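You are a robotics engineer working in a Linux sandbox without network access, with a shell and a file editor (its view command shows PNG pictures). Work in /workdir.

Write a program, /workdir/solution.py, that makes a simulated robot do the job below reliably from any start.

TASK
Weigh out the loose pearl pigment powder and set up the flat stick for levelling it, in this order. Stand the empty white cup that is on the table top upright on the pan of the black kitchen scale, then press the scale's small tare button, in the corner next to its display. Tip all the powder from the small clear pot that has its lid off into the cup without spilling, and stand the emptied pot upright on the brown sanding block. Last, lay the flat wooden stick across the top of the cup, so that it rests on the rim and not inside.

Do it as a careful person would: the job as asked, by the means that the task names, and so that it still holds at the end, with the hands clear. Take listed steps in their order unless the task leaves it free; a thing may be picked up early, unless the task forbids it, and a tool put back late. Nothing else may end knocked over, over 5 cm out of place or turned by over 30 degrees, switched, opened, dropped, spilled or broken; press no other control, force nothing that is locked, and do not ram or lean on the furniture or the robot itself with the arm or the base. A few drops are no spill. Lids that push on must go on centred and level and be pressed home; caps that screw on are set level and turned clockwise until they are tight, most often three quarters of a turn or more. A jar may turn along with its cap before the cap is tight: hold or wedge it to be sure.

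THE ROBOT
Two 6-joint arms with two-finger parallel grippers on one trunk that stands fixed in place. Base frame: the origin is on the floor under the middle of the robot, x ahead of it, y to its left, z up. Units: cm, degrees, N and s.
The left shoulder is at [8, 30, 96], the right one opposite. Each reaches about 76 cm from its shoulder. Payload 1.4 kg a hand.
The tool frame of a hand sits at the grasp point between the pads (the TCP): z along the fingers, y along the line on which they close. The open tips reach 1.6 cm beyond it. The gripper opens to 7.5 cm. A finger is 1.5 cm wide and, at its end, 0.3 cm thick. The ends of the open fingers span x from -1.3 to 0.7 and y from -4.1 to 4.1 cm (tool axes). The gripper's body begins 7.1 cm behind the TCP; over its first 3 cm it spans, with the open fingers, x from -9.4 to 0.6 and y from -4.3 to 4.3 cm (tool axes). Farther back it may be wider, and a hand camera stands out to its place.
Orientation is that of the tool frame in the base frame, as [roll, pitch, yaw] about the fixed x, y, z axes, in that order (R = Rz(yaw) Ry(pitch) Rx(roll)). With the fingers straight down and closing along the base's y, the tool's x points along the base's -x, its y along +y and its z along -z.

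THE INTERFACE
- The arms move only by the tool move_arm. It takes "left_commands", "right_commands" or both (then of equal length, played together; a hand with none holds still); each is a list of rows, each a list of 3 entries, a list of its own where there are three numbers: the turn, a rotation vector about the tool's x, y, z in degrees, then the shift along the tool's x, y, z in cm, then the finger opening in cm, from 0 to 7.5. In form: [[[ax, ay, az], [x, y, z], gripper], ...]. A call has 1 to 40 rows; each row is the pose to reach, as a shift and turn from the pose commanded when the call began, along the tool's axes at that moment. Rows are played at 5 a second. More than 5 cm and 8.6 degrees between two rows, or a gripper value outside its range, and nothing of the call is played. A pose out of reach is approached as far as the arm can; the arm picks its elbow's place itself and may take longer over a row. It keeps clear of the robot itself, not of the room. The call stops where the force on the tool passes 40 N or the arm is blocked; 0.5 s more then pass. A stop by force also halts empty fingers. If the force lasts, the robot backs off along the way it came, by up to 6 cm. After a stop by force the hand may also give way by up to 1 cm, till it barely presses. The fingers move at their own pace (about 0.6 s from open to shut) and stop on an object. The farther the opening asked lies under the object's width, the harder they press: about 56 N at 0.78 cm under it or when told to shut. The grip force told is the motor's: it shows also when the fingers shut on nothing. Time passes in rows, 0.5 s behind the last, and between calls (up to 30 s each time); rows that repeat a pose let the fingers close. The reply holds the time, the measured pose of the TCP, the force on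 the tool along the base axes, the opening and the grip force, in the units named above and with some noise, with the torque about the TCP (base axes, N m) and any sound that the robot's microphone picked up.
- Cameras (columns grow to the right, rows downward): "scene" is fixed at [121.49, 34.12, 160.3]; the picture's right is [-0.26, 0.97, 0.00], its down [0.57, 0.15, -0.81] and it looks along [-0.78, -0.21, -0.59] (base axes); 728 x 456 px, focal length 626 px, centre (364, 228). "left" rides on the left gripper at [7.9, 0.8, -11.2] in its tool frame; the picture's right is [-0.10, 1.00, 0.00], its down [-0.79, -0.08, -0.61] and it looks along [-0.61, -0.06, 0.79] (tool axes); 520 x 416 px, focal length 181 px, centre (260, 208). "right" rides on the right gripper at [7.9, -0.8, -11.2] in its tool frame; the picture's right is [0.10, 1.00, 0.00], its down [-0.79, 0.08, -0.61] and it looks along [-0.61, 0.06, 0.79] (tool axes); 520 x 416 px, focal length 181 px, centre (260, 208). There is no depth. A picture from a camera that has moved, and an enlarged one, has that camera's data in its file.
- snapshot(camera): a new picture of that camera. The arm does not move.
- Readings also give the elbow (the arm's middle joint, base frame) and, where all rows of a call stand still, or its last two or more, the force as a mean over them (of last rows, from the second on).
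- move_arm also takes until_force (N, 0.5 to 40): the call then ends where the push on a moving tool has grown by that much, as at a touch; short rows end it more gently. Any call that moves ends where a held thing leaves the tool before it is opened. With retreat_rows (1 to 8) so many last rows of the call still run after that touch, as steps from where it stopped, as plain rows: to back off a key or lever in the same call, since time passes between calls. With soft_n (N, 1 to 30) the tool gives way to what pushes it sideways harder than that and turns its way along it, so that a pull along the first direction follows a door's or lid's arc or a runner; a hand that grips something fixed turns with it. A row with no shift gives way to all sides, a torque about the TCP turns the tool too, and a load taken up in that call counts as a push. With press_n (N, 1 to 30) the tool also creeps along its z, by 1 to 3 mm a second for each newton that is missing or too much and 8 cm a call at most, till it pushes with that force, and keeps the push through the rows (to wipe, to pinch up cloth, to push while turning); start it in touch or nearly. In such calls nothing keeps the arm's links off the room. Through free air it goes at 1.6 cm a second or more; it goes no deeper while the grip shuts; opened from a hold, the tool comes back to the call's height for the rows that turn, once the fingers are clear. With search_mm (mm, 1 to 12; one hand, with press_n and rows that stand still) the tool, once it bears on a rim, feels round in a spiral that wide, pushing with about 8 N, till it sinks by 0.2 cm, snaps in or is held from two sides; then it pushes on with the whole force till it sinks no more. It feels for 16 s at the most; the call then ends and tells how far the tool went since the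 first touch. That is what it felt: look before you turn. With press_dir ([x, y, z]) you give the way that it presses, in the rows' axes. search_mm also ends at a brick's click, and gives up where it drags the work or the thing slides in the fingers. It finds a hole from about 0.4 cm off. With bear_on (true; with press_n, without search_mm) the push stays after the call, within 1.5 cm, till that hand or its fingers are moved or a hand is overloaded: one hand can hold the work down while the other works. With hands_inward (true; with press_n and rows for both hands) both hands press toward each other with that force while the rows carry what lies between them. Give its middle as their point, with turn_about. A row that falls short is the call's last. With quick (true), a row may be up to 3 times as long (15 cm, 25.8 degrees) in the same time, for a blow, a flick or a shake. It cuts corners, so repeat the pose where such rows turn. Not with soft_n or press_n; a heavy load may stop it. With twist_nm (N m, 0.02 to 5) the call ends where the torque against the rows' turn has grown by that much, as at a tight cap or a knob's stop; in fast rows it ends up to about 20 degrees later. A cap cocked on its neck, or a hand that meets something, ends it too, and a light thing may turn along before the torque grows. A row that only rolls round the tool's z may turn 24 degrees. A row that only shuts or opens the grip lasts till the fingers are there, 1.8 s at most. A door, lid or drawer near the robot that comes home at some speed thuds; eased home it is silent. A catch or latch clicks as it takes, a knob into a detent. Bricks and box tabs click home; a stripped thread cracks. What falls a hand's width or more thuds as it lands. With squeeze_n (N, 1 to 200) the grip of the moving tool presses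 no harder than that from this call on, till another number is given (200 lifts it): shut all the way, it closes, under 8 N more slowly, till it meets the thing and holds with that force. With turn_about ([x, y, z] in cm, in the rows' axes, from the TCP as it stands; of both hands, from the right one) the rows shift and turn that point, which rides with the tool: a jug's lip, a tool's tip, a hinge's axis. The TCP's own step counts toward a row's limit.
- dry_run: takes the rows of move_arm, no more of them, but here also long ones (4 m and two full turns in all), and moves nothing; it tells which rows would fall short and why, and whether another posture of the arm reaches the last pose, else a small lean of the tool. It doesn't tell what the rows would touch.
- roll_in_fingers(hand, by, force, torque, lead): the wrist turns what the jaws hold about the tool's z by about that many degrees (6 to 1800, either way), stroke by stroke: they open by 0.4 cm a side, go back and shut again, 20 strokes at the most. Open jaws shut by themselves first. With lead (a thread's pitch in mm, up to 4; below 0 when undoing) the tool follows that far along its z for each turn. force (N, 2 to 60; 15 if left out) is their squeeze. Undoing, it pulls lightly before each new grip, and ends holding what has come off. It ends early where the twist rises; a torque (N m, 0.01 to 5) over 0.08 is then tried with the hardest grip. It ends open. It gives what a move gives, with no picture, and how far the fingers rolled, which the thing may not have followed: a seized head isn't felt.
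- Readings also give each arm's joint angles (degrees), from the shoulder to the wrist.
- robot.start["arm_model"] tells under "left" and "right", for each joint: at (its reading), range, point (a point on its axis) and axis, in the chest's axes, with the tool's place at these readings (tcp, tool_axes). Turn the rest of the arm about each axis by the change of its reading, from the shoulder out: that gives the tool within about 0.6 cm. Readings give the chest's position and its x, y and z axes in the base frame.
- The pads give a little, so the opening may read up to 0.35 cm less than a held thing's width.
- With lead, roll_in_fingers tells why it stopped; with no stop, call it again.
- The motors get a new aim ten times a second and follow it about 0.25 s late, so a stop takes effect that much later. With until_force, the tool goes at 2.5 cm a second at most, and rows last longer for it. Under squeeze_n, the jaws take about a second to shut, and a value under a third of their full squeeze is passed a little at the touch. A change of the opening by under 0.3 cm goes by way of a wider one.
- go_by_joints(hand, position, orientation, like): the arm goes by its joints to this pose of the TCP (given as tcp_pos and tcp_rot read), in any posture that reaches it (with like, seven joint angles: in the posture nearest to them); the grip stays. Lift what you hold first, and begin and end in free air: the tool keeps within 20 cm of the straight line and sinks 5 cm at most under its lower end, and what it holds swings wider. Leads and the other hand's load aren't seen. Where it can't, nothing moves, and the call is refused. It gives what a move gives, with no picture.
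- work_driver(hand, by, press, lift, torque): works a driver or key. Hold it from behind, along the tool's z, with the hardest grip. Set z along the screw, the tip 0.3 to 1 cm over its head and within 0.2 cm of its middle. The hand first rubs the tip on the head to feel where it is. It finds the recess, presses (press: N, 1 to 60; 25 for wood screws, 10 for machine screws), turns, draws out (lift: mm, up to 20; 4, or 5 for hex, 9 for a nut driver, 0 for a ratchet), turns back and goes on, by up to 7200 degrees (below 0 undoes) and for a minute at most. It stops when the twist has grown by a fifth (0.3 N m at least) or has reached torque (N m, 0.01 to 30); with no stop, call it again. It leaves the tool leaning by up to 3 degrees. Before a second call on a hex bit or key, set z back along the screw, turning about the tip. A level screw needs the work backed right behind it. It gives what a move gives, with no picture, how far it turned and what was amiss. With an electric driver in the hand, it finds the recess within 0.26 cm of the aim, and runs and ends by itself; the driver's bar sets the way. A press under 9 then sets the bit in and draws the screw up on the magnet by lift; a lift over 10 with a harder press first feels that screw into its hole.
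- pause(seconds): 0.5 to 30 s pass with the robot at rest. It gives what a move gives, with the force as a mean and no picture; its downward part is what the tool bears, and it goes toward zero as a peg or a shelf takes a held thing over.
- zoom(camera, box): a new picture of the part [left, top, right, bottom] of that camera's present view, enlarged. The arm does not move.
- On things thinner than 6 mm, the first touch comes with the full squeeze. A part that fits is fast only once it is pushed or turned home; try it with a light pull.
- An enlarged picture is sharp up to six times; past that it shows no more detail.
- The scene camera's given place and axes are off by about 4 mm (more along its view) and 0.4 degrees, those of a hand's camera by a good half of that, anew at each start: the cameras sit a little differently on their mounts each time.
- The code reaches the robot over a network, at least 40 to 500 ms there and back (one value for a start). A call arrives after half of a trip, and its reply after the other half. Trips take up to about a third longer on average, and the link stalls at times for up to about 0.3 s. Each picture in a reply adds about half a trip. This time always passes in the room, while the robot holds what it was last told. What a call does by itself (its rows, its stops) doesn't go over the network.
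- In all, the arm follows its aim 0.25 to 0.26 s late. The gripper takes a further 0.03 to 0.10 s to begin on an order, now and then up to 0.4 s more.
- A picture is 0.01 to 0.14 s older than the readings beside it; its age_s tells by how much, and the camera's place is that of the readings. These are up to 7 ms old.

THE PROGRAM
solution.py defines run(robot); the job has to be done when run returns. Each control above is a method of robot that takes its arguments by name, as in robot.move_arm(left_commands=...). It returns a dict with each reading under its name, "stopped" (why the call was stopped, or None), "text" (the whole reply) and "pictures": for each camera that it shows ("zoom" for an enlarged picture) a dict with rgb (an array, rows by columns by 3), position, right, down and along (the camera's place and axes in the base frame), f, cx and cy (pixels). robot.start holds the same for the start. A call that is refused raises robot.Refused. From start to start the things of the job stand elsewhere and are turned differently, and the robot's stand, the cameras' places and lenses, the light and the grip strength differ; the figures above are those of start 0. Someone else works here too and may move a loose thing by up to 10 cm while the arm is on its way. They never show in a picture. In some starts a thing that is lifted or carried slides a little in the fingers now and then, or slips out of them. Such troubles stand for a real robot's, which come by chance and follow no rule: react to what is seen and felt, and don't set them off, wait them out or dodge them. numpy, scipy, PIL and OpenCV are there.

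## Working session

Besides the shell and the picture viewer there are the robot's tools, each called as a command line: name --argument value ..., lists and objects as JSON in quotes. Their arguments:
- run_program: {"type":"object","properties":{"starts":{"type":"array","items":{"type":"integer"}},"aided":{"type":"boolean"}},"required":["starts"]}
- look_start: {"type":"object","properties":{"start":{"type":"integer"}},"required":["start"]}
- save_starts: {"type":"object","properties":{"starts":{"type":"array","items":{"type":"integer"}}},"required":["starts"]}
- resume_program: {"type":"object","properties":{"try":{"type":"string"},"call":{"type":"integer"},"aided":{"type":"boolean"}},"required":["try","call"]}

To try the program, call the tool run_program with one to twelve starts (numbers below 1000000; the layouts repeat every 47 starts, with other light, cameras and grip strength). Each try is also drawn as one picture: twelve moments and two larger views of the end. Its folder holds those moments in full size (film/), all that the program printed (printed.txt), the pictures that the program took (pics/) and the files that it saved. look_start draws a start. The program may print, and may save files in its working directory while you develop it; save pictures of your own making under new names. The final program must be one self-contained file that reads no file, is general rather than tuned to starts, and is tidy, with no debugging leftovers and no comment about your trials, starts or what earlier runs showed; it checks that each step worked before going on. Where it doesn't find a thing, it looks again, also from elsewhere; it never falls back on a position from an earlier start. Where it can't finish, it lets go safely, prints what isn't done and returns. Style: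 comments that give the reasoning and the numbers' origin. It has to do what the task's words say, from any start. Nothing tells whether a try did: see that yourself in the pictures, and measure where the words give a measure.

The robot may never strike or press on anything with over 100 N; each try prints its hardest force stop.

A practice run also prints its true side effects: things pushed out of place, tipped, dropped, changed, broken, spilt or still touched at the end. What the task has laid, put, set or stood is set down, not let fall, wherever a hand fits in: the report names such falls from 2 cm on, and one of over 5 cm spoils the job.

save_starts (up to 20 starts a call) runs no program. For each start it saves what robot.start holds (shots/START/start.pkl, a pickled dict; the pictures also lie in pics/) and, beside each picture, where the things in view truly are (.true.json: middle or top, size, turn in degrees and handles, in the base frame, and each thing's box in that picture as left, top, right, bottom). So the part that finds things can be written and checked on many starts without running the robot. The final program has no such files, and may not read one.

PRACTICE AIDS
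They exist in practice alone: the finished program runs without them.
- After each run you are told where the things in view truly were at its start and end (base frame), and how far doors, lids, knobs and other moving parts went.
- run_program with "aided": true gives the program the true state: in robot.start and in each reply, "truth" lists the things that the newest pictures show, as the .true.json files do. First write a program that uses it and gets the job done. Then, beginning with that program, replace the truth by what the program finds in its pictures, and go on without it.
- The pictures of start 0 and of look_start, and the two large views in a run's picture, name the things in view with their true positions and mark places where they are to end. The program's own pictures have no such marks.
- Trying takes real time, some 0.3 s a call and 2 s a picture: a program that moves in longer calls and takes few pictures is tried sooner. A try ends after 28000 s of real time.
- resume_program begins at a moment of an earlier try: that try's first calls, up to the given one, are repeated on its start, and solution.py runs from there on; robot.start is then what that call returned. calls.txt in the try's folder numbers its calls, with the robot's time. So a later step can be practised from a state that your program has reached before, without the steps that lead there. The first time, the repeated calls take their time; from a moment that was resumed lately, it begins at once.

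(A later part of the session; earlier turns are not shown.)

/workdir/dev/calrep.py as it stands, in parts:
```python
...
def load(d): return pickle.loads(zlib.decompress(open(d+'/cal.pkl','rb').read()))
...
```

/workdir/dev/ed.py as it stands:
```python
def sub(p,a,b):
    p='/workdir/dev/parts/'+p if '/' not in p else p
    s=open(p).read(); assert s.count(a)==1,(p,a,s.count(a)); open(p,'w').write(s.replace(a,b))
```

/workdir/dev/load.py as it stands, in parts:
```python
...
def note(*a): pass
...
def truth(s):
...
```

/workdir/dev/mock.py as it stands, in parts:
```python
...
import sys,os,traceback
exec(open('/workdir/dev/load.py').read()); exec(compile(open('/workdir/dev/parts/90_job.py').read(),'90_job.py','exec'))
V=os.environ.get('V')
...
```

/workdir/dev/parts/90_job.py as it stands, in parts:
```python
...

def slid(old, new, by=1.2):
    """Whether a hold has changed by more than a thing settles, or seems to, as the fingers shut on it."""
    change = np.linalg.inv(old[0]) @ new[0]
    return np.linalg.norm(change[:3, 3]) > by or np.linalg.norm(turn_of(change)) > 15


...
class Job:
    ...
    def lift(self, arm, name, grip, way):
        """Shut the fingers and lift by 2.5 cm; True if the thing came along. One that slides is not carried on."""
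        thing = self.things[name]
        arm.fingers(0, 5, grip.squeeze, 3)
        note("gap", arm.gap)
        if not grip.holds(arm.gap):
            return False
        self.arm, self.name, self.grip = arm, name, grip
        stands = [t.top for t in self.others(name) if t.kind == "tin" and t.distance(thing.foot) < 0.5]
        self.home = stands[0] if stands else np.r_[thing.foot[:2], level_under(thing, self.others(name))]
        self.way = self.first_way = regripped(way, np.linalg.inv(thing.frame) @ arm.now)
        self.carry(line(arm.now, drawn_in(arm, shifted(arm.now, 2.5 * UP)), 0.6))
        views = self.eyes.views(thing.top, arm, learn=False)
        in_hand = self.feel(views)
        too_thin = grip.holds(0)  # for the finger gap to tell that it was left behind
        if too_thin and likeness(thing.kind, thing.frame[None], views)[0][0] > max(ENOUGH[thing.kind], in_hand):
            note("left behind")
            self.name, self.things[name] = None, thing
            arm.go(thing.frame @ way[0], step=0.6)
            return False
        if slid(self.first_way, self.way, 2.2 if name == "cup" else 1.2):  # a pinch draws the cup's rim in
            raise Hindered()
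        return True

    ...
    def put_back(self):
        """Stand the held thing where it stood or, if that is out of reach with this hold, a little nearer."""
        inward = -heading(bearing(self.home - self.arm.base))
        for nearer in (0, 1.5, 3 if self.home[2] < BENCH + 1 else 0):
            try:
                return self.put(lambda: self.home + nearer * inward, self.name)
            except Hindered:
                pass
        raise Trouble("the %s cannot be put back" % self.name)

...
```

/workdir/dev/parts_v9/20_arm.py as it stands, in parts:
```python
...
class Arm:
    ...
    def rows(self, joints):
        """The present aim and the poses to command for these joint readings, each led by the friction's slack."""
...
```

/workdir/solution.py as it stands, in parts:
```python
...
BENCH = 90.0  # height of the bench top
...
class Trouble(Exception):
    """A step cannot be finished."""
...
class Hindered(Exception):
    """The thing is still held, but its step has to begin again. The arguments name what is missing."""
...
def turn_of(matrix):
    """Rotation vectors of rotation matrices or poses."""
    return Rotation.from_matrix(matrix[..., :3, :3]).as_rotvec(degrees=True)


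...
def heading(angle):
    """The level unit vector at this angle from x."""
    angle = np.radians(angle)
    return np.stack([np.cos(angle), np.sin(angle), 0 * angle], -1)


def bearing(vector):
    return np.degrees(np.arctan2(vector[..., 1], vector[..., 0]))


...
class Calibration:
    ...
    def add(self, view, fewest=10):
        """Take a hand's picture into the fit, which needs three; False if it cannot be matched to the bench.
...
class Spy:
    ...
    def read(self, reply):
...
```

```bash
cd /workdir && sed -n '/^plan /,$p' runs/059_start89/log.txt | grep -v "^route\|^cal \|^far\|no match" | cut -c1-170 | head -170
```

```text
plan 22.927807062939376 left of 18
look cup [74.98  9.05 90.  ] 0.48 outline 0.48 rise 0.21999999999999997
     #17 call 53 t=149 True err [ 0.38 -0.55  0.05]
  settle [ 0.05 -0.07  0.31] [-0.04 -0.52  0.05] [13.3 65.3 33.2 10.4 91.9 11. ] [-9.5, 2.5, 0.4]
  settle [0.12 0.08 0.25] [ 0.4  -0.76 -0.  ] [13.03 65.11 33.95  9.55 91.23 10.99] [-6.4, 1.5, 1.0]
  settle [ 0.05 -0.07  0.28] [-0.   -0.82 -0.05] [13.3 64.9 34.3  9.4 91.9 11.1] [-3.4, 1.4, 0.8]
  settled [ 0.03  0.06 -0.02] 
look cup [74.86  9.41 90.  ] 0.35 outline 0.35 rise -0.22000000000000003
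     #18 call 60 t=156 True err [ 0.26 -0.19  0.05]
  settle [ 0.15 -0.29 -0.24] [-0.24  0.35 -0.05] [13.2 66.1 31.6 12.1 91.9 11.1] [-4.4, 1.4, 1.2]
    TRUTH cup [74.3  9.9 94.9] [89.7, 100.0] -27.0 5
  settle [-0.    0.06  0.41] [ 0.23 -0.99 -0.08] [12.8 63.2 37.   8.2 91.2 11. ] [-5.3, 1.2, -0.7]
    TRUTH cup [74.5  9.7 94.7] [89.9, 99.5] -27.0 1
  settled [ 0.1  -0.04 -0.07] 
    TRUTH cup [74.2 10.  95.2] [89.2, 101.2] -31.0 14
gap 1.08
    TRUTH cup [73.3 10.3 96.2] [90.2, 102.1] -29.0 13
in hand cup [75.07  9.88 91.48] [1.72 0.26 0.53] [  0.02 -13.97   1.32] 0.41
     #19 call 66 t=165 err [ 0.86 -0.26  0.11] expected err [ 0.23 -0.41 -0.26]
FORCED PUT BACK ('cup', False)
HINDERED ()
release True 0
    TRUTH cup [73.2 10.4 98.7] [92.7, 104.7] -30.0 14
in hand cup [75.37  9.71 94.06] [0.08 0.05 0.06] [ 0.22 -0.44 -0.05] 0.42
     #20 call 69 t=168 err [ 1.02 -0.56 -0.03] expected err [ 1.   -0.59 -0.09]
release True 0
    TRUTH cup [73.5 10.1 97.9] [91.8, 104.0] -29.0 15
  settle [-0.21 -0.04  1.57] [ 0.09 -0.84 -0.05] [13.2 59.5 39.  10.9 91.3 11.4] [-1.7, 1.2, 0.6]
    TRUTH cup [73.6 10.1 95.2] [89.2, 101.2] -29.0 14
  settle [ 0.02  0.16 -1.27] [-0.3   0.72 -0.29] [13.  61.2 40.8  9.  91.3 11.6] [6.2, -1.6, 3.4]
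  settle [-0.03 -0.05 -1.16] [-0.21  1.08  0.05] [13.2  61.58 39.51 10.26 91.37 11.32] [-1.9, 0.7, -3.3]
    TRUTH cup [73.7 10.  96.5] [90.4, 102.5] -30.0 15
  settled [ 0.11 -0.05  0.13] 
    TRUTH cup [73.7 10.  96. ] [90.0, 102.1] -30.0 15
  settle [-0.1  -0.09  0.81] [ 0.13 -0.67 -0.03] [13.21 59.69 42.94  6.93 91.25 11.38] [-1.4, 0.9, 0.7]
    TRUTH cup [73.7 10.  95.8] [89.7, 101.8] -30.0 15
  settle [-0.01  0.02  0.51] [ 0.07 -0.64 -0.08] [13.1 60.  43.   6.6 91.2 11.4] [-10.7, 2.0, 0.7]
    TRUTH cup [73.8 10.  95.2] [89.2, 101.2] -30.0 15
  settled [ 0.06 -0.05 -0.03] 
    TRUTH cup [74.4 10.1 95. ] [89.6, 100.5] -27.0 8
    TRUTH cup [75.  10.  94.7] [90.0, 99.5] -26.0 0
plan 21.66901296275683 left of 24
look cup [74.94  9.78 90.  ] 0.35 outline 0.35 rise -0.22000000000000003
     #21 call 81 t=187 True err [-0.06 -0.22  0.05]
plan 23.234967943616844 left of 18
look cup [75.21  9.95 90.  ] 0.32 outline 0.32 rise 0.0
     #22 call 84 t=192 True err [ 0.21 -0.05  0.05]
  settled [ 0.03 -0.09 -0.05] 
look cup [75.32  9.7  90.  ] 0.4 outline 0.4 rise 0.0
     #23 call 88 t=197 True err [ 0.32 -0.3   0.05]
  settled [-0.08  0.17 -0.05] 
    TRUTH cup [74.9 10.3 94.8] [89.9, 99.8] -13.0 3
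gap 0.59
    TRUTH cup [73.7 10.4 95.8] [90.9, 100.7] -14.0 2
in hand cup [73.89 10.02 90.85] [ 0.21 -0.09 -0.24] [-0.21 -2.79 -0.04] 0.39
     #24 call 92 t=202 err [ 0.26 -0.26 -0.1 ] expected err [ 0.33 -0.22  0.15]
release False 0
    TRUTH cup [ 57.6   3.2 100.7] [95.9, 105.5] -14.0 1
look scale [55.94  2.83 90.  ] 0.4 outline 0.4 rise -0.22000000000000003
     #25 call 95 t=209 True err [-0.06  0.03  0.  ]
in hand cup [57.82  2.65 95.56] [0.51 0.04 0.02] [-1.21 -0.27 -0.01] 0.42
     #26 call 95 t=209 err [ 0.29 -0.47 -0.39] expected err [-0.18 -0.26 -0.41]
release False 0
    TRUTH cup [57.3  3.3 98.8] [94.0, 103.7] -14.0 1
  settle [-0.14  0.1   0.5 ] [-0.1  -0.46  0.02] [28.86 23.26 94.81 -7.51 81.82 -6.42] [1.1, 1.6, 2.8]
    TRUTH cup [57.4  3.3 97.8] [93.0, 102.6] -14.0 0
  settle [-0.02 -0.07 -0.55] [0.28 0.5  0.13] [28.94 24.45 94.63 -7.49 81.7  -6.66] [-4.8, 3.9, -0.3]
    TRUTH cup [57.5  3.2 98. ] [93.2, 102.8] -14.0 0
  settled [ 0.08 -0.02 -0.29] 
    TRUTH cup [57.4  3.2 97.6] [92.8, 102.4] -14.0 1
  settle [ 0.01 -0.02  0.48] [ 0.   -0.28  0.09] [28.88 24.42 95.81 -9.46 81.77 -6.51] [2.3, 0.0, 2.3]
    TRUTH cup [57.4  3.3 97.2] [92.4, 102.0] -14.0 1
  settled [-0.08  0.06  0.1 ] 
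    TRUTH cup [57.6  3.1 96.5] [91.8, 101.3] -14.0 0
look cup [57.74  2.94 91.8 ] 0.4 outline 0.43 rise 0.44000000000000006
     #27 call 104 t=220 True err [ 0.14 -0.16  0.05]
plan 1.5 right of 2
look scale [55.89  2.68 90.  ] 0.45 outline 0.45 rise 0.0
     #28 call 111 t=248 True err [-0.11 -0.12  0.  ]
look cup [57.67  2.91 91.8 ] 0.43 outline 0.45 rise 0.0
     #29 call 111 t=248 True err [ 0.07 -0.19  0.05]
  settle [-0.28 -0.17 -0.47] [-0.06  0.89  0.12] [34.32 34.47 69.18 49.56 91.15  4.66] [8.6, 5.1, 2.5]
  settle [0.21 0.09 0.43] [-0.05 -0.5  -0.12] [34.28 34.47 67.46 49.87 91.16  4.39] [-5.8, -3.9, -3.6]
  settle [-0.17 -0.04 -0.15] [-0.01  0.4  -0.08] [34.42 34.39 68.69 49.63 91.25  4.55] [6.5, 3.1, 2.6]
  settled [-0.14 -0.03 -0.17] 
   heard: click
pressed [ 0.06 -0.    0.23] True
display True 0.96225816
FORCED SECOND PRESS
plan 1.5 right of 2
look scale [55.92  2.71 90.  ] 0.46 outline 0.46 rise 0.21999999999999997
     #30 call 124 t=279 True err [-0.08 -0.09  0.  ]
look cup [57.54  3.05 91.8 ] 0.61 outline 0.65 rise 0.21999999999999997
     #31 call 124 t=279 True err [-0.06 -0.05  0.05]
   heard: click
  settle [-0.12 -0.15 -0.13] [-0.17  0.2  -0.43] [34.29 34.22 69.97 48.31 91.11  4.25] [5.3, 6.2, 2.8]
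  settled [-0.04  0.01  0.09] 
   heard: click
pressed [ 0.14 -0.06  0.53] True
display True 0.98203284
plan -83.15115030693208 left of 5
look pot [ 58.95 -16.35 101.8 ] 0.35 outline 0.41 rise 0.0
     #32 call 136 t=314 True err [-0.05 -0.45  0.  ]
  settled [ 0.06 -0.05  0.01] 
look pot [ 59.04 -16.36 101.8 ] 0.34 outline 0.39 rise -0.44000000000000006
     #33 call 140 t=319 True err [ 0.04 -0.46  0.  ]
  settle [-0.03 -0.05 -0.43] [-0.26 -0.11  0.39] [ 40.07  51.7   62.16 -19.6   90.52   4.12] [-5.0, 3.6, -0.5]
  settled [ 0.01 -0.08 -0.32] 
    TRUTH pot [ 58.8 -16.1 104. ] [101.8, 106.2] -87.0 0
gap 5.05
    TRUTH pot [ 58.8 -16.1 105. ] [102.7, 107.3] -87.0 2
in hand pot [ 58.84 -16.41 102.85] [-0.09 -0.19 -0.05] [ 0.55 -0.21  0.01] 0.36
     #34 call 145 t=326 err [ 0.06 -0.36  0.05] expected err [ 0.27 -0.26  0.1 ]
FORCED PUT BACK ('pot', False)
HINDERED ()
release False 0
    TRUTH pot [ 59.6 -14.  107.4] [105.2, 109.7] -86.0 1
in hand pot [ 59.62 -14.19 105.15] [-0.06  0.06 -0.1 ] [ 0.05 -0.3  -0.  ] 0.34
     #35 call 148 t=328 err [ 0.02 -0.19 -0.05] expected err [ 0.04 -0.28  0.05]
release False 0
    TRUTH pot [ 59.6 -14.  107.2] [104.9, 109.5] -86.0 1
  settle [-0.1   0.04  1.62] [ 0.06 -1.67 -0.04] [ 37.51  48.49  60.57 -15.4   87.04   5.43] [0.3, -0.2, 2.5]
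    TRUTH pot [ 59.6 -14.1 104.7] [102.4, 107.0] -86.0 2
  settle [ 0.01  0.03 -0.84] [-0.08  1.02  0.04] [ 37.5   49.87  61.11 -14.62  87.12   5.19] [-7.5, 4.0, -0.8]
  settle [-0.09 -0.13 -0.72] [ 0.02  0.74 -0.12] [ 37.65  49.83  61.17 -14.92  87.17   5.37] [-2.9, 2.6, -0.6]
    TRUTH pot [ 59.7 -14.1 105.1] [102.8, 107.3] -86.0 1
  settled [ 0.06  0.02 -0.36] 
  settle [0.06 0.05 0.75] [-0.11 -0.59  0.01] [ 37.46  49.66  62.14 -17.04  87.14   5.32] [3.0, -2.5, 0.6]
    TRUTH pot [ 59.6 -14.1 104.9] [102.7, 107.1] -87.0 1
  settle [-0.02 -0.03  0.51] [ 0.38 -0.53  0.23] [ 37.44  49.75  62.47 -17.41  86.64   5.1 ] [2.0, -1.9, 1.4]
    TRUTH pot [ 59.8 -14.  104.6] [102.4, 106.9] -86.0 1
  settled [0.06 0.08 0.24] 
    TRUTH pot [ 59.7 -14.  104. ] [101.8, 106.2] -86.0 0
plan -82.53889743779872 left of 5
look pot [ 59.6  -14.46 101.8 ] 0.39 outline 0.42 rise 0.0
     #36 call 160 t=342 True err [-0.1  -0.46  0.  ]
  settled [ 0.03 -0.05  0.11] 
look pot [ 59.69 -14.45 101.8 ] 0.33 outline 0.37 rise -0.22000000000000003
     #37 call 164 t=347 True err [-0.01 -0.45  0.  ]
  settled [-0.06 -0.05 -0.11] 
    TRUTH pot [ 59.5 -14.2 104. ] [101.8, 106.2] -87.0 0
gap 5.09
    TRUTH pot [ 59.7 -14.2 104.8] [102.5, 107.2] -87.0 2
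in hand pot [ 59.67 -14.37 102.76] [-0.11  0.    0.03] [-0.4   0.2  -0.01] 0.37
     #38 call 168 t=352 err [ 0.04 -0.21  0.16] expected err [ 0.11 -0.28  0.12]
    TRUTH cup [57.2  4.2 96.5] [91.8, 101.3] -8.0 0
    TRUTH pot [61.1 -1.2 94.1] [91.9, 96.3] 59.0 179
stopped stopped in row 13 (left hand): the held thing left the tool; the commanded pose is now the measured one
LOST pot stopped in row 13 (left hand): the held thing left the tool; the commanded pose is now the measured one 1.98
seek pot [(array([ 67.62, -24.88,  90.  ]), -0.06, np.False_)]
     #39 call 178 t=373 err 
seek pot [(array([ 67.62, -24.88,  90.  ]), -0.06, np.False_), (array([58.64, -5.85, 94.6 ]), 0.12, np.True_)]
     #40 call 192 t=426 err 
seek pot [(array([60.05, -2.94, 91.8 ]), -0.07, np.False_), (array([ 55.51, -23.25,  92.8 ]), 0.08, np.True_)]
     #41 call 192 t=426 err 
Traceback (most recent call last):
  File "solution.py", line 1698, in attempt
    if step():
       ~~~~^^
  File "solution.py", line 1833, in <lambda>
    self.attempt(lambda: self.emptied or self.tip(), "the pot could not be emptied")
                                         ~~~~~~~~^^
  File "solution.py", line 1811, in tip
    self.carry(self.ready_to_tip()[0])
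    ~~~~~~~~~~^^^^^^^^^^^^^^^^^^^^^^^^
  File "solution.py", line 1607, in carry
    raise Lost()
<run_path>.Lost

During handling of the above exception, another exception occurred:
```

```bash
cd /workdir && cat > /tmp/s.py <<'EOF'
import glob,pickle,os,re,numpy as np
np.set_printoptions(linewidth=220,precision=2,suppress=True)
for d in sorted(glob.glob('/workdir/runs/0[2-5]*_start*')):
    if not os.path.exists(d+'/rows.pkl'): continue
    f=open(d+'/rows.pkl','rb'); R=[]
    while True:
        try: R.append(pickle.load(f))
        except EOFError: break
    out=[];cur=None
    for n,name,k,r in R:
        if name!='move_arm': continue
        for s in('left','right'):
            if s+'_commands' in k and s+'_finger_gap' in r:
                g,F=r[s+'_finger_gap'],r[s+'_finger_force']; cmd=k[s+'_commands'][-1][2]
                if cmd==0 and (4<g<6 or cur):
                    if cur is None: cur=[s[0],F,[]]
                    cur[2].append(g)
                elif cur: out.append(cur); cur=None
    print(os.path.basename(d),' | '.join('%s %.0fN %.2f..%.2f'%(a,F,G[0],min(G)) for a,F,G in out))
EOF
python3 /tmp/s.py | awk '{print}' | cut -c1-150
```

```text
041_start173 
044_start11 l 22N 5.25..5.18 | l 22N 5.20..5.16
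044_start12 l 22N 5.07..4.96 | r 23N 5.15..5.15
044_start14 r 22N 5.17..5.17 | r 22N 5.29..5.29
044_start21 l 22N 5.24..5.05 | r 21N 5.23..5.23
044_start22 r 22N 5.33..5.32 | r 22N 5.29..5.29
044_start31 r 24N 5.27..5.27 | r 25N 5.24..5.24
044_start32 l 22N 5.29..5.29 | r 22N 5.12..5.12
044_start9 r 23N 5.12..4.86 | r 24N 5.36..5.36
050_start190 l 21N 5.09..5.04 | r 22N 5.28..4.64
057_start1012 l 21N 5.27..5.27 | r 22N 5.30..5.29 | r 20N 5.26..5.26
057_start1015 l 24N 5.20..5.19 | r 24N 5.24..5.17
057_start1071 l 21N 5.27..5.24 | r 22N 5.37..5.37 | r 21N 5.17..5.17 | r 22N 5.19..5.19 | r 21N 5.23..5.23
058_start1012 l 21N 5.22..5.18 | r 22N 5.19..5.19
058_start1015 l 24N 5.16..5.16 | r 25N 5.31..5.31
058_start1071 l 22N 5.29..5.29 | r 22N 5.15..5.15
059_start1012 l 22N 5.28..5.28 | l 22N 5.24..5.24 | l 21N 5.22..5.22 | l 22N 5.24..5.24 | l 27N 5.11..5.09 | r 21N 5.38..5.38 | r 22N 5.36..5.36
059_start48 r 22N 5.23..5.23 | r 27N 5.21..5.21 | r 22N 5.32..5.32 | r 22N 5.30..5.30
059_start70 
059_start89 l 23N 5.05..5.05 | l 23N 5.09..1.98
```

```bash
cd /workdir && python3 - <<'EOF'
import pickle,numpy as np
np.set_printoptions(linewidth=220,precision=2,suppress=True)
f=open('/workdir/runs/059_start89/rows.pkl','rb')
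while True:
    try: n,name,k,r=pickle.load(f)
    except EOFError: break
    if 164<=n<=171 and name=='move_arm':
        print(n,r['clock'],r['left_tcp_pos'],r['left_tcp_rot'],r['left_wrist_force'],r['left_finger_gap'],r['left_finger_force'],len(k['left_commands']))
        if n==169:
            print(r['text'][:900]); 
            for c in k['left_commands']: print(np.array(c[0]),np.array(c[1]))
EOF
ls runs/059_start89/film runs/059_start89/pics | tail -42 | tr '\n' ' '
```

```text
165 350.7 [61.11, -14.04, 101.88] [-130.6, 84.0, -170.5] [-4.8, 4.2, -1.0] 5.09 23.3 8
166 352.3 [61.16, -14.02, 102.83] [-141.7, 82.6, 178.5] [0.5, -0.1, -2.6] 5.09 22.8 5
169 356.1 [61.13, -3.27, 105.78] [-130.8, 84.0, -164.5] [-5.3, 3.8, -2.0] 1.98 0.0 20
clock: 356.1
left_tcp_pos: [61.13, -3.27, 105.78]
left_tcp_rot: [-130.8, 84.0, -164.5]
left_wrist_force: [-5.3, 3.8, -2.0]
left_ft_torque: [0.0, 0.03, 0.0]
left_finger_gap: 1.98
left_finger_force: 0.0
left_joint angles: [29.8, 33.0, 0.0, 85.4, -24.4, 85.9, 4.3]
left_elbow: [20.01, 21.88, 118.0]
right_tcp_pos: [12.2, -53.04, 113.45]
right_tcp_rot: [-179.2, 40.4, 105.4]
right_wrist_force: [0.2, -0.1, 0.1]
right_ft_torque: [0.0, -0.03, -0.02]
right_finger_gap: 0.0
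right_finger_force: 0.0
right_joint angles: [-74.3, -24.5, 0.0, 93.0, 71.1, 91.0, 0.2]
right_elbow: [3.49, -21.51, 120.12]
left joints allow a turn about the tool's z of: [120.0, -110.0]
chest position: [0.03, 0.0, 96.0]
chest axes: [[1.0, 0.0, 0.0], [0.0, 1.0, 0.0001], [0.0, -0.0001, 1.0]]
stopped in row 13 (left hand): the held thing left the tool; the commanded pose is now the measured one
[ 0.  0. -0.] [-0.84 -0.06 -0.09]
[ 0.  0. -0.] [-1.68 -0.12 -0.19]
[ 0.  0. -0.] [-2.52 -0.18 -0.28]
[-0.74  0.23 -0.07] [-1.96  1.11 -1.04]
[-1.35  0.06 -0.1 ] [-1.94  2.1  -1.79]
[-2.06 -0.11 -0.13] [-1.92  3.1  -2.55]
[-2.77 -0.28 -0.16] [-1.9   4.08 -3.33]
[-3.48 -0.45 -0.19] [-1.88  5.03 -4.13]
[-4.18 -0.62 -0.21] [-1.85  5.96 -4.93]
[-4.89 -0.79 -0.24] [-1.82  6.87 -5.75]
[-5.6  -0.96 -0.26] [-1.79  7.75 -6.58]
[-6.31 -1.13 -0.29] [-1.76  8.61 -7.42]
[-7.02 -1.3  -0.33] [-1.72  9.44 -8.27]
[-7.73 -1.47 -0.37] [-1.69 10.25 -9.14]
[-8.44 -1.64 -0.41] [ -1.64  11.03 -10.01]
[-9.15 -1.81 -0.44] [ -1.6   11.79 -10.89]
[-9.87 -1.98 -0.47] [ -1.56  12.53 -11.78]
[-10.58  -2.15  -0.51] [ -1.51  13.24 -12.68]
[-11.29  -2.31  -0.54] [ -1.46  13.93 -13.58]
[-12.    -2.48  -0.56] [ -1.4   14.59 -14.5 ]
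170 358.7 [61.12, -3.29, 105.8] [-131.0, 84.0, -164.7] [-1.8, 1.9, -0.5] 7.45 0.1 6
171 361.3 [56.26, -0.06, 108.54] [-131.4, 83.9, -165.0] [5.2, -3.3, -0.4] 7.45 0.1 10
173_left.json 173_left.png 174_zoom.json 174_zoom.png 176_left.json 176_left.png 177_zoom.json 177_zoom.png 189_left.json 189_left.png 190_zoom.json 190_zoom.png 193_left.json 193_left.png 194_zoom.json 194_zoom.png 198_left.json 198_left.png 199_zoom.json 199_zoom.png 206_scene.json 206_scene.png 207_zoom.json 207_zoom.png 208_zoom.json 208_zoom.png 209_zoom.json 209_zoom.png 210_zoom.json 210_zoom.png 212_left.json 212_left.png 214_left.json 214_left.png 216_left.json 216_left.png 220_right.json 220_right.png 222_right.json 222_right.png 224_right.json 224_right.png 
```

```bash
cd /workdir && cat > /tmp/e5.py <<'EOF'
import sys; sys.path.insert(0,'/workdir/dev')
from ed import sub
sub('90_job.py','''def slid(old, new, by=1.2):
    """Whether a hold has changed by more than a thing settles, or seems to, as the fingers shut on it."""
    change = np.linalg.inv(old[0]) @ new[0]
    return np.linalg.norm(change[:3, 3]) > by or np.linalg.norm(turn_of(change)) > 15
''','''def slid(old, new, times=1):
    """Whether a hold has changed by so many times more than a thing settles, or seems to, as the fingers shut."""
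    change = np.linalg.inv(old[0]) @ new[0]
    return np.linalg.norm(change[:3, 3]) > 1.2 * times or np.linalg.norm(turn_of(change)) > 15 * times
''')
sub('90_job.py','''        if slid(self.first_way, self.way, 2.2 if name == "cup" else 1.2):  # a pinch draws the cup's rim in
''','''        if slid(self.first_way, self.way, 2 if name == "cup" else 1):  # a pinch draws the cup's rim in and tilts it
''')
sub('90_job.py','''        """Stand the held thing where it stood or, if that is out of reach with this hold, a little nearer."""
        inward = -heading(bearing(self.home - self.arm.base))
        for nearer in (0, 1.5, 3 if self.home[2] < BENCH + 1 else 0):
''','''        """Stand the held thing about where it stood; on the bench rather nearer, where it is easier to take again."""
        inward = -heading(bearing(self.home - self.arm.base))
        for nearer in (4, 2, 0) if self.home[2] < BENCH + 1 else (0, 1.5):
''')
EOF
python3 /tmp/e5.py; sh dev/build.sh; cat > dev/force2.py <<'EOF'


def force2():
    lift = Job.lift
    done = set()
    def lift2(self, arm, name, grip, way):
        r = lift(self, arm, name, grip, way)
        key = name, self.emptied
        if r and key not in done and name == "cup":
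            done.add(key); note("FORCED PUT BACK", key)
            raise Hindered()
        return r
    Job.lift = lift2
    def stop(self): raise Trouble("end of this test")
    Job.tare = stop
force2()
EOF
cat dev/force2.py >> solution.py; python3 - <<'EOF'
exec(open('/workdir/dev/load.py').read())
L=[]
for s in range(47):
    if s==39: continue
    T=truth(s); c=T['cup'][0]; L.append((min(np.linalg.norm(c[:2]-(8,30)),np.linalg.norm(c[:2]-(8,-30))),s,c))
for l in sorted(L,key=lambda l:-l[0])[:10]: print(l)
EOF
```

```text
(np.float64(71.46607586820477), 41, array([74.8,  4.6, 90. ]))
(np.float64(71.28204542519806), 46, array([72.8, -0.3, 90. ]))
(np.float64(70.77231096975709), 37, array([76.6, 12.6, 90. ]))
(np.float64(70.57853781426759), 1, array([72.7,  1.8, 90. ]))
(np.float64(70.23254231479876), 23, array([77. , 16.9, 90. ]))
(np.float64(69.65428917159373), 42, array([74.6,  9.6, 90. ]))
(np.float64(68.84279192479049), 27, array([73.3,  8.2, 90. ]))
(np.float64(67.93828081428026), 24, array([69.9, -2. , 90. ]))
(np.float64(64.94074221934949), 45, array([72.9, 32.3, 90. ]))
(np.float64(64.52480143324736), 9, array([68.4,  7.3, 90. ]))
```

run_program --starts '[70,89,88,93,84,48]' --aided true

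```text
start 70: the program ran to its end; ended at 230 s after 97 calls; force stops 0; side effects: none; picture: runs/060_start70/film.png
truly, at the start (base frame, cm): mixing cup middle [77.0, 16.9, 94.7], turned -96.0 degrees; kitchen scale pan top [57.8, 4.7, 91.8], turned -90.0 degrees; kitchen scale tare button middle [47.4, -0.8, 91.9], slid to -0.0 (shut 0.0, open 0.2); pearl pigment pot middle [61.5, -12.0, 104.0], turned -97.0 degrees; sanding block middle [62.1, -26.9, 91.5], turned 110.0 degrees; stir stick middle [53.0, 29.7, 101.9], turned -105.0 degrees; gloss paint tin middle [53.0, 29.7, 95.9], turned -90.0 degrees; lid middle [47.0, -12.3, 90.5], turned -90.0 degrees; gloss paint tin middle [60.0, -12.3, 95.9], turned -90.0 degrees; kitchen scale middle [56.0, 4.7, 90.9], turned -90.0 degrees; mixing drawer middle [61.5, -46.8, 76.5], slid to 0.0 (shut 0.0, open 38.0); glove drawer middle [61.4, 4.5, 76.5], slid to 0.0 (shut 0.0, open 38.0)
truly, at the end (base frame, cm): mixing cup middle [57.3, 4.5, 96.5], turned -78.0 degrees; kitchen scale pan top [57.8, 4.7, 91.8], turned -90.0 degrees; kitchen scale tare button middle [47.4, -0.8, 91.9], slid to -0.0 (shut 0.0, open 0.2); pearl pigment pot middle [61.5, -12.0, 104.0], turned -97.0 degrees; sanding block middle [62.1, -26.9, 91.5], turned 110.0 degrees; stir stick middle [53.0, 29.7, 101.9], turned -105.0 degrees
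truly, parts that move: kitchen scale tare button slides from 0 (shut) to 2 (open) mm: -0 at the start, -0 to -0 on the way, -0 at the end; mixing drawer slides from 0 (shut) to 380 (open) mm: 0 at the start, 0 to 0 on the way, 0 at the end; glove drawer slides from 0 (shut) to 380 (open) mm: 0 at the start, 0 to 0 on the way, 0 at the end
Stopped: end of this test. Not done: pressing tare, tipping the powder into the cup, standing the pot on the block, laying the stick across the cup, the last check.

start 89: the program ran to its end; ended at 248 s after 118 calls; force stops 0; side effects: none; picture: runs/060_start89/film.png
truly, at the start (base frame, cm): mixing cup middle [74.6, 9.6, 94.7], turned -27.0 degrees; kitchen scale pan top [57.8, 2.8, 91.8], turned -90.0 degrees; kitchen scale tare button middle [47.4, -2.7, 91.9], slid to -0.0 (shut 0.0, open 0.2); pearl pigment pot middle [59.0, -15.9, 104.0], turned -86.0 degrees; sanding block middle [49.1, -30.4, 91.5], turned 131.0 degrees; stir stick middle [53.0, 27.8, 101.9], turned -105.0 degrees; lid middle [47.0, -14.2, 90.5], turned -90.0 degrees; gloss paint tin middle [53.0, 27.8, 95.9], turned -90.0 degrees; mixing drawer middle [61.5, -36.8, 76.5], slid to 0.0 (shut 0.0, open 38.0); gloss paint tin middle [60.0, -14.2, 95.9], turned -90.0 degrees; glove drawer middle [61.4, 14.5, 76.5], slid to 0.0 (shut 0.0, open 38.0); kitchen scale middle [56.0, 2.8, 90.9], turned -90.0 degrees
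truly, at the end (base frame, cm): mixing cup middle [57.3, 2.7, 96.5], turned -14.0 degrees; kitchen scale pan top [57.8, 2.8, 91.8], turned -90.0 degrees; kitchen scale tare button middle [47.4, -2.7, 91.9], slid to -0.0 (shut 0.0, open 0.2); pearl pigment pot middle [59.0, -15.9, 104.0], turned -86.0 degrees; sanding block middle [49.1, -30.4, 91.5], turned 131.0 degrees; stir stick middle [53.0, 27.8, 101.9], turned -105.0 degrees
truly, parts that move: kitchen scale tare button slides from 0 (shut) to 2 (open) mm: -0 at the start, -0 to -0 on the way, -0 at the end; mixing drawer slides from 0 (shut) to 380 (open) mm: 0 at the start, 0 to 0 on the way, 0 at the end; glove drawer slides from 0 (shut) to 380 (open) mm: 0 at the start, 0 to 0 on the way, 0 at the end
Stopped: end of this test. Not done: pressing tare, tipping the powder into the cup, standing the pot on the block, laying the stick across the cup, the last check.

start 88: the program ran to its end; ended at 236 s after 95 calls; force stops 0; side effects: none; picture: runs/060_start88/film.png
truly, at the start (base frame, cm): mixing cup middle [74.8, 4.6, 94.7], turned -25.0 degrees; kitchen scale pan top [57.8, -4.4, 91.8], turned -90.0 degrees; kitchen scale tare button middle [47.4, -9.9, 91.9], slid to -0.0 (shut 0.0, open 0.2); pearl pigment pot middle [61.1, -21.7, 104.0], turned 8.0 degrees; sanding block middle [49.3, -39.2, 91.5], turned 94.0 degrees; stir stick middle [53.0, 20.6, 101.9], turned -105.0 degrees; lid middle [47.0, -21.4, 90.5], turned -90.0 degrees; gloss paint tin middle [53.0, 20.6, 95.9], turned -90.0 degrees; gloss paint tin middle [60.0, -21.4, 95.9], turned -90.0 degrees; glove drawer middle [61.4, -15.5, 76.5], slid to 0.0 (shut 0.0, open 38.0); kitchen scale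 middle [56.0, -4.4, 90.9], turned -90.0 degrees; clamp drawer middle [61.5, 45.2, 76.5], slid to 0.0 (shut 0.0, open 38.0)
truly, at the end (base frame, cm): mixing cup middle [57.5, -4.5, 96.5], turned -6.0 degrees; kitchen scale pan top [57.8, -4.4, 91.8], turned -90.0 degrees; kitchen scale tare button middle [47.4, -9.9, 91.9], slid to -0.0 (shut 0.0, open 0.2); pearl pigment pot middle [61.1, -21.7, 104.0], turned 8.0 degrees; sanding block middle [49.3, -39.2, 91.5], turned 94.0 degrees; stir stick middle [53.0, 20.6, 101.9], turned -105.0 degrees
truly, parts that move: kitchen scale tare button slides from 0 (shut) to 2 (open) mm: -0 at the start, -0 to -0 on the way, -0 at the end; glove drawer slides from 0 (shut) to 380 (open) mm: 0 at the start, 0 to 0 on the way, 0 at the end; clamp drawer slides from 0 (shut) to 380 (open) mm: 0 at the start, 0 to 0 on the way, 0 at the end
Stopped: end of this test. Not done: pressing tare, tipping the powder into the cup, standing the pot on the block, laying the stick across the cup, the last check.

start 93: the program ran to its end; ended at 227 s after 97 calls; force stops 0; side effects: none; picture: runs/060_start93/film.png
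truly, at the start (base frame, cm): mixing cup middle [72.8, -0.3, 94.7], turned -131.0 degrees; kitchen scale pan top [52.8, -12.5, 91.8], turned -90.0 degrees; kitchen scale tare button middle [42.4, -18.0, 91.9], slid to -0.0 (shut 0.0, open 0.2); pearl pigment pot middle [53.8, -28.4, 104.0], turned 116.0 degrees; sanding block middle [43.8, -50.6, 91.5], turned -50.0 degrees; stir stick middle [48.0, 12.5, 101.9], turned -105.0 degrees; lid middle [42.0, -29.5, 90.5], turned -90.0 degrees; gloss paint tin middle [55.0, -29.5, 95.9], turned -90.0 degrees; gloss paint tin middle [48.0, 12.5, 95.9], turned -90.0 degrees; kitchen scale middle [51.0, -12.5, 90.9], turned -90.0 degrees; glove drawer middle [56.4, -5.5, 76.5], slid to 0.0 (shut 0.0, open 38.0); clamp drawer middle [56.5, 55.2, 76.5], slid to 0.0 (shut 0.0, open 38.0); mixing drawer middle [56.5, -56.8, 76.5], slid to 0.0 (shut 0.0, open 38.0)
truly, at the end (base frame, cm): mixing cup middle [52.3, -12.6, 96.5], turned -144.0 degrees; kitchen scale pan top [52.8, -12.5, 91.8], turned -90.0 degrees; kitchen scale tare button middle [42.4, -18.0, 91.9], slid to -0.0 (shut 0.0, open 0.2); pearl pigment pot middle [53.8, -28.4, 104.0], turned 116.0 degrees; sanding block middle [43.8, -50.6, 91.5], turned -50.0 degrees; stir stick middle [48.0, 12.5, 101.9], turned -105.0 degrees
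truly, parts that move: kitchen scale tare button slides from 0 (shut) to 2 (open) mm: -0 at the start, -0 to -0 on the way, -0 at the end; glove drawer slides from 0 (shut) to 380 (open) mm: 0 at the start, 0 to 0 on the way, 0 at the end; clamp drawer slides from 0 (shut) to 380 (open) mm: 0 at the start, 0 to 0 on the way, 0 at the end; mixing drawer slides from 0 (shut) to 380 (open) mm: 0 at the start, 0 to 0 on the way, 0 at the end
Stopped: end of this test. Not done: pressing tare, tipping the powder into the cup, standing the pot on the block, laying the stick across the cup, the last check.

start 84: the program ran to its end; ended at 238 s after 103 calls; force stops 0; side effects: none; picture: runs/060_start84/film.png
truly, at the start (base frame, cm): mixing cup middle [76.6, 12.6, 94.7], turned -4.0 degrees; kitchen scale pan top [57.8, 2.2, 91.8], turned -90.0 degrees; kitchen scale tare button middle [47.4, -3.3, 91.9], slid to -0.0 (shut 0.0, open 0.2); pearl pigment pot middle [57.9, -13.7, 104.0], turned 4.0 degrees; sanding block middle [61.9, -31.8, 91.5], turned 125.0 degrees; stir stick middle [53.0, 27.2, 101.9], turned -105.0 degrees; lid middle [47.0, -14.8, 90.5], turned -90.0 degrees; gloss paint tin middle [53.0, 27.2, 95.9], turned -90.0 degrees; gloss paint tin middle [60.0, -14.8, 95.9], turned -90.0 degrees; glove drawer middle [61.4, -15.5, 76.5], slid to 0.0 (shut 0.0, open 38.0); clamp drawer middle [61.5, 45.2, 76.5], slid to 0.0 (shut 0.0, open 38.0); kitchen scale middle [56.0, 2.2, 90.9], turned -90.0 degrees
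truly, at the end (base frame, cm): mixing cup middle [57.2, 2.2, 96.5], turned -10.0 degrees; kitchen scale pan top [57.8, 2.2, 91.8], turned -90.0 degrees; kitchen scale tare button middle [47.4, -3.3, 91.9], slid to -0.0 (shut 0.0, open 0.2); pearl pigment pot middle [57.9, -13.7, 104.0], turned 4.0 degrees; sanding block middle [61.9, -31.8, 91.5], turned 125.0 degrees; stir stick middle [53.0, 27.2, 101.9], turned -105.0 degrees
truly, parts that move: kitchen scale tare button slides from 0 (shut) to 2 (open) mm: -0 at the start, -0 to -0 on the way, -0 at the end; glove drawer slides from 0 (shut) to 380 (open) mm: 0 at the start, 0 to 0 on the way, 0 at the end; clamp drawer slides from 0 (shut) to 380 (open) mm: 0 at the start, 0 to 0 on the way, 0 at the end
Stopped: end of this test. Not done: pressing tare, tipping the powder into the cup, standing the pot on the block, laying the stick across the cup, the last check.

start 48: the program ran to its end; ended at 277 s after 89 calls; force stops 0; side effects: mixing cup tipped; picture: runs/060_start48/film.png
truly, at the start (base frame, cm): mixing cup middle [72.7, 1.8, 94.7], turned -8.0 degrees; kitchen scale pan top [52.8, -12.2, 91.8], turned -90.0 degrees; kitchen scale tare button middle [42.4, -17.7, 91.9], slid to -0.0 (shut 0.0, open 0.2); pearl pigment pot middle [56.2, -28.6, 104.0], turned 143.0 degrees; sanding block middle [51.2, -42.4, 91.5], turned -138.0 degrees; stir stick middle [48.0, 12.8, 101.9], turned -105.0 degrees; lid middle [42.0, -29.2, 90.5], turned -90.0 degrees; gloss paint tin middle [55.0, -29.2, 95.9], turned -90.0 degrees; gloss paint tin middle [48.0, 12.8, 95.9], turned -90.0 degrees; kitchen scale middle [51.0, -12.2, 90.9], turned -90.0 degrees; glove drawer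 middle [56.4, -10.5, 76.5], slid to 0.0 (shut 0.0, open 38.0); clamp drawer middle [56.5, 50.2, 76.5], slid to 0.0 (shut 0.0, open 38.0); mixing drawer middle [56.5, -61.8, 76.5], slid to 0.0 (shut 0.0, open 38.0)
truly, at the end (base frame, cm): mixing cup middle [84.8, 6.4, 93.5], turned 7.0 degrees; kitchen scale pan top [52.8, -12.2, 91.8], turned -90.0 degrees; kitchen scale tare button middle [42.4, -17.7, 91.9], slid to -0.0 (shut 0.0, open 0.2); pearl pigment pot middle [56.2, -28.6, 104.0], turned 143.0 degrees; sanding block middle [51.2, -42.4, 91.5], turned -138.0 degrees; stir stick middle [48.0, 12.8, 101.9], turned -105.0 degrees; lid middle [42.0, -29.2, 90.5], turned -90.0 degrees
truly, parts that move: kitchen scale tare button slides from 0 (shut) to 2 (open) mm: -0 at the start, -0 to -0 on the way, -0 at the end; glove drawer slides from 0 (shut) to 380 (open) mm: 0 at the start, 0 to 0 on the way, 0 at the end; clamp drawer slides from 0 (shut) to 380 (open) mm: 0 at the start, 0 to 0 on the way, 0 at the end; mixing drawer slides from 0 (shut) to 380 (open) mm: 0 at the start, 0 to 0 on the way, 0 at the end
Stopped: the cup is nowhere to be seen. Not done: standing the cup on the scale, pressing tare, tipping the powder into the cup, standing the pot on the block, laying the stick across the cup, the last check.
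```

```bash
cd /workdir; sed -n '/^plan /,$p' runs/060_start48/log.txt | grep -v "^cal " | cut -c1-170 | head -60; sed -n 48,80p runs/060_start48/calls.txt | tr '\n' ';'
```

```text
plan 21.802601156298863 left of 44
route left [0.16 3.26] [20.24  3.26]
far cup [72.49  1.84 90.  ] 0.34 near 0.34
look cup [72.5   1.82 90.  ] 0.34 outline 0.34 rise 0.0
     #16 call 52 t=171 True err [-0.2   0.02  0.05]
  settle [ 0.19 -0.09  1.01] [ 0.01 -1.17 -0.02] [26.6 60.1 35.7 10.2 89.3 -7.3] [5.3, -3.3, 2.4]
    TRUTH cup [71.7  1.8 95. ] [89.7, 100.4] -8.0 8
  settle [ 0.03 -0.04 -1.39] [ 0.25  0.69 -0.01] [26.65 60.43 38.97  8.49 89.31 -7.35] [9.8, -5.8, 0.5]
    TRUTH cup [72.4  1.8 94.7] [90.0, 99.5] -8.0 0
  settle [-0.11  0.08  0.2 ] [-0.15  0.38 -0.04] [26.68 59.83 36.79 10.91 89.71 -7.29] [4.7, -2.9, 0.4]
  settled [0.11 0.04 0.42] 
far cup [72.22  1.7  90.  ] 0.36 near 0.36
look cup [72.23  1.71 90.  ] 0.36 outline 0.36 rise 0.0
     #17 call 59 t=181 True err [-0.17 -0.09  0.05]
  settle [0.38 0.16 0.42] [-0.19 -0.59 -0.05] [26.6  59.75 37.24  9.57 89.56 -7.29] [12.8, -6.5, 1.7]
  settle [-0.06 -0.04 -0.38] [0.23 0.15 0.01] [26.9  58.8  40.2   8.34 89.51 -7.27] [10.7, -5.0, 1.7]
  settle [-0.12 -0.04  0.34] [-0.08 -0.15 -0.03] [26.99 58.47 39.48  9.05 89.87 -7.19] [2.3, -1.1, -0.5]
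  settled [ 0.1  -0.03  1.2 ] 
    TRUTH cup [84.8  6.4 93.5] [87.8, 99.2] 7.0 80
gap 0.0
far cup [ 72.56 -10.52  90.  ] 0.01 near -0.16
look cup [72.35  2.3  90.  ] -0.16 outline -0.02 rise 0.21999999999999997
     #18 call 67 t=196 False err [-12.57  -4.69   1.25]
route left [0.13 2.89] [ 2.34 20.66]
far cup [77.6 -0.2 90. ] 0.06 near 0.01
look cup [72.2   1.78 90.  ] 0.01 outline 0.01 rise 0.0
     #19 call 70 t=213 False err [-12.57  -4.69   1.25]
seek cup [(array([ 64.58, -32.31,  90.  ]), 0.15, np.False_)]
     #20 call 75 t=213 err [-12.57  -4.69   1.25]
route left [ 0.   10.79] [20.14 11.17]
route left [0.   8.13] [11.45  8.13]
route left [0.   8.22] [8.1  9.85]
route left [0.   9.59] [ 9.5  20.37]
route right [ 0.   12.43] [21.09 12.94]
route right [0.   8.51] [13.15 10.33]
route right [0.   5.32] [10.32  5.46]
route right [0.  5.8] [ 4.9  21.11]
seek cup [(array([ 36.61, -67.55,  90.  ]), 0.09, np.False_)]
     #21 call 89 t=277 err [-12.57  -4.69   1.25]
seek cup [(array([ 36.57, -60.01,  90.  ]), 0.15, np.False_)]
     #22 call 89 t=277 err [-12.57  -4.69   1.25]
Traceback (most recent call last):
  File "solution.py", line 1887, in run
    step()
    ~~~~^^
  File "solution.py", line 1740, in place_cup
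    self.bring("cup", "scale", PAN, lambda cup, scale: cup_on_pan(cup, scale, 2.0))
    ~~~~~~~~~~^^^^^^^^^^^^^^^^^^^^^^^^^^^^^^^^^^^^^^^^^^^^^^^^^^^^^^^^^^^^^^^^^^^^^
  File "solution.py", line 1726, in bring
    self.attempt(step, "the %s does not stay on the %s" % (name, target))
    ~~~~~~~~~~~~^^^^^^^^^^^^^^^^^^^^^^^^^^^^^^^^^^^^^^^^^^^^^^^^^^^^^^^^^
  File "solution.py", line 1698, in attempt
    if step():
       ~~~~^^
  File "solution.py", line 1722, in step
    self.take(name, USES[name], then)
    ~~~~~~~~~^^^^^^^^^^^^^^^^^^^^^^^^
  File "solution.py", line 1566, in take
    self.see(name, arm)
    ~~~~~~~~^^^^^^^^^^^
48 158.1 s move_arm;49 167.3 s move_arm;50 170.9 s move_arm;51 171.3 s snapshot;52 172.4 s zoom;53 175.4 s move_arm;54 176.8 s move_arm;55 178.2 s move_arm;56 179.6 s move_arm;57 180.8 s move_arm;58 181.4 s snapshot;59 182.1 s zoom;60 184.6 s move_arm;61 185.9 s move_arm;62 187.2 s move_arm;63 190.9 s move_arm;64 193.3 s move_arm;65 196.3 s move_arm;66 196.8 s snapshot;67 197.6 s zoom;68 207.8 s move_arm;69 212.9 s move_arm;70 213.5 s zoom;71 214.4 s snapshot;72 215.2 s zoom;73 215.9 s zoom;74 216.8 s zoom;75 217.5 s zoom;76 227.7 s move_arm;77 228.2 s snapshot;78 233.5 s move_arm;79 234.1 s snapshot;80 239.3 s move_arm;
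```

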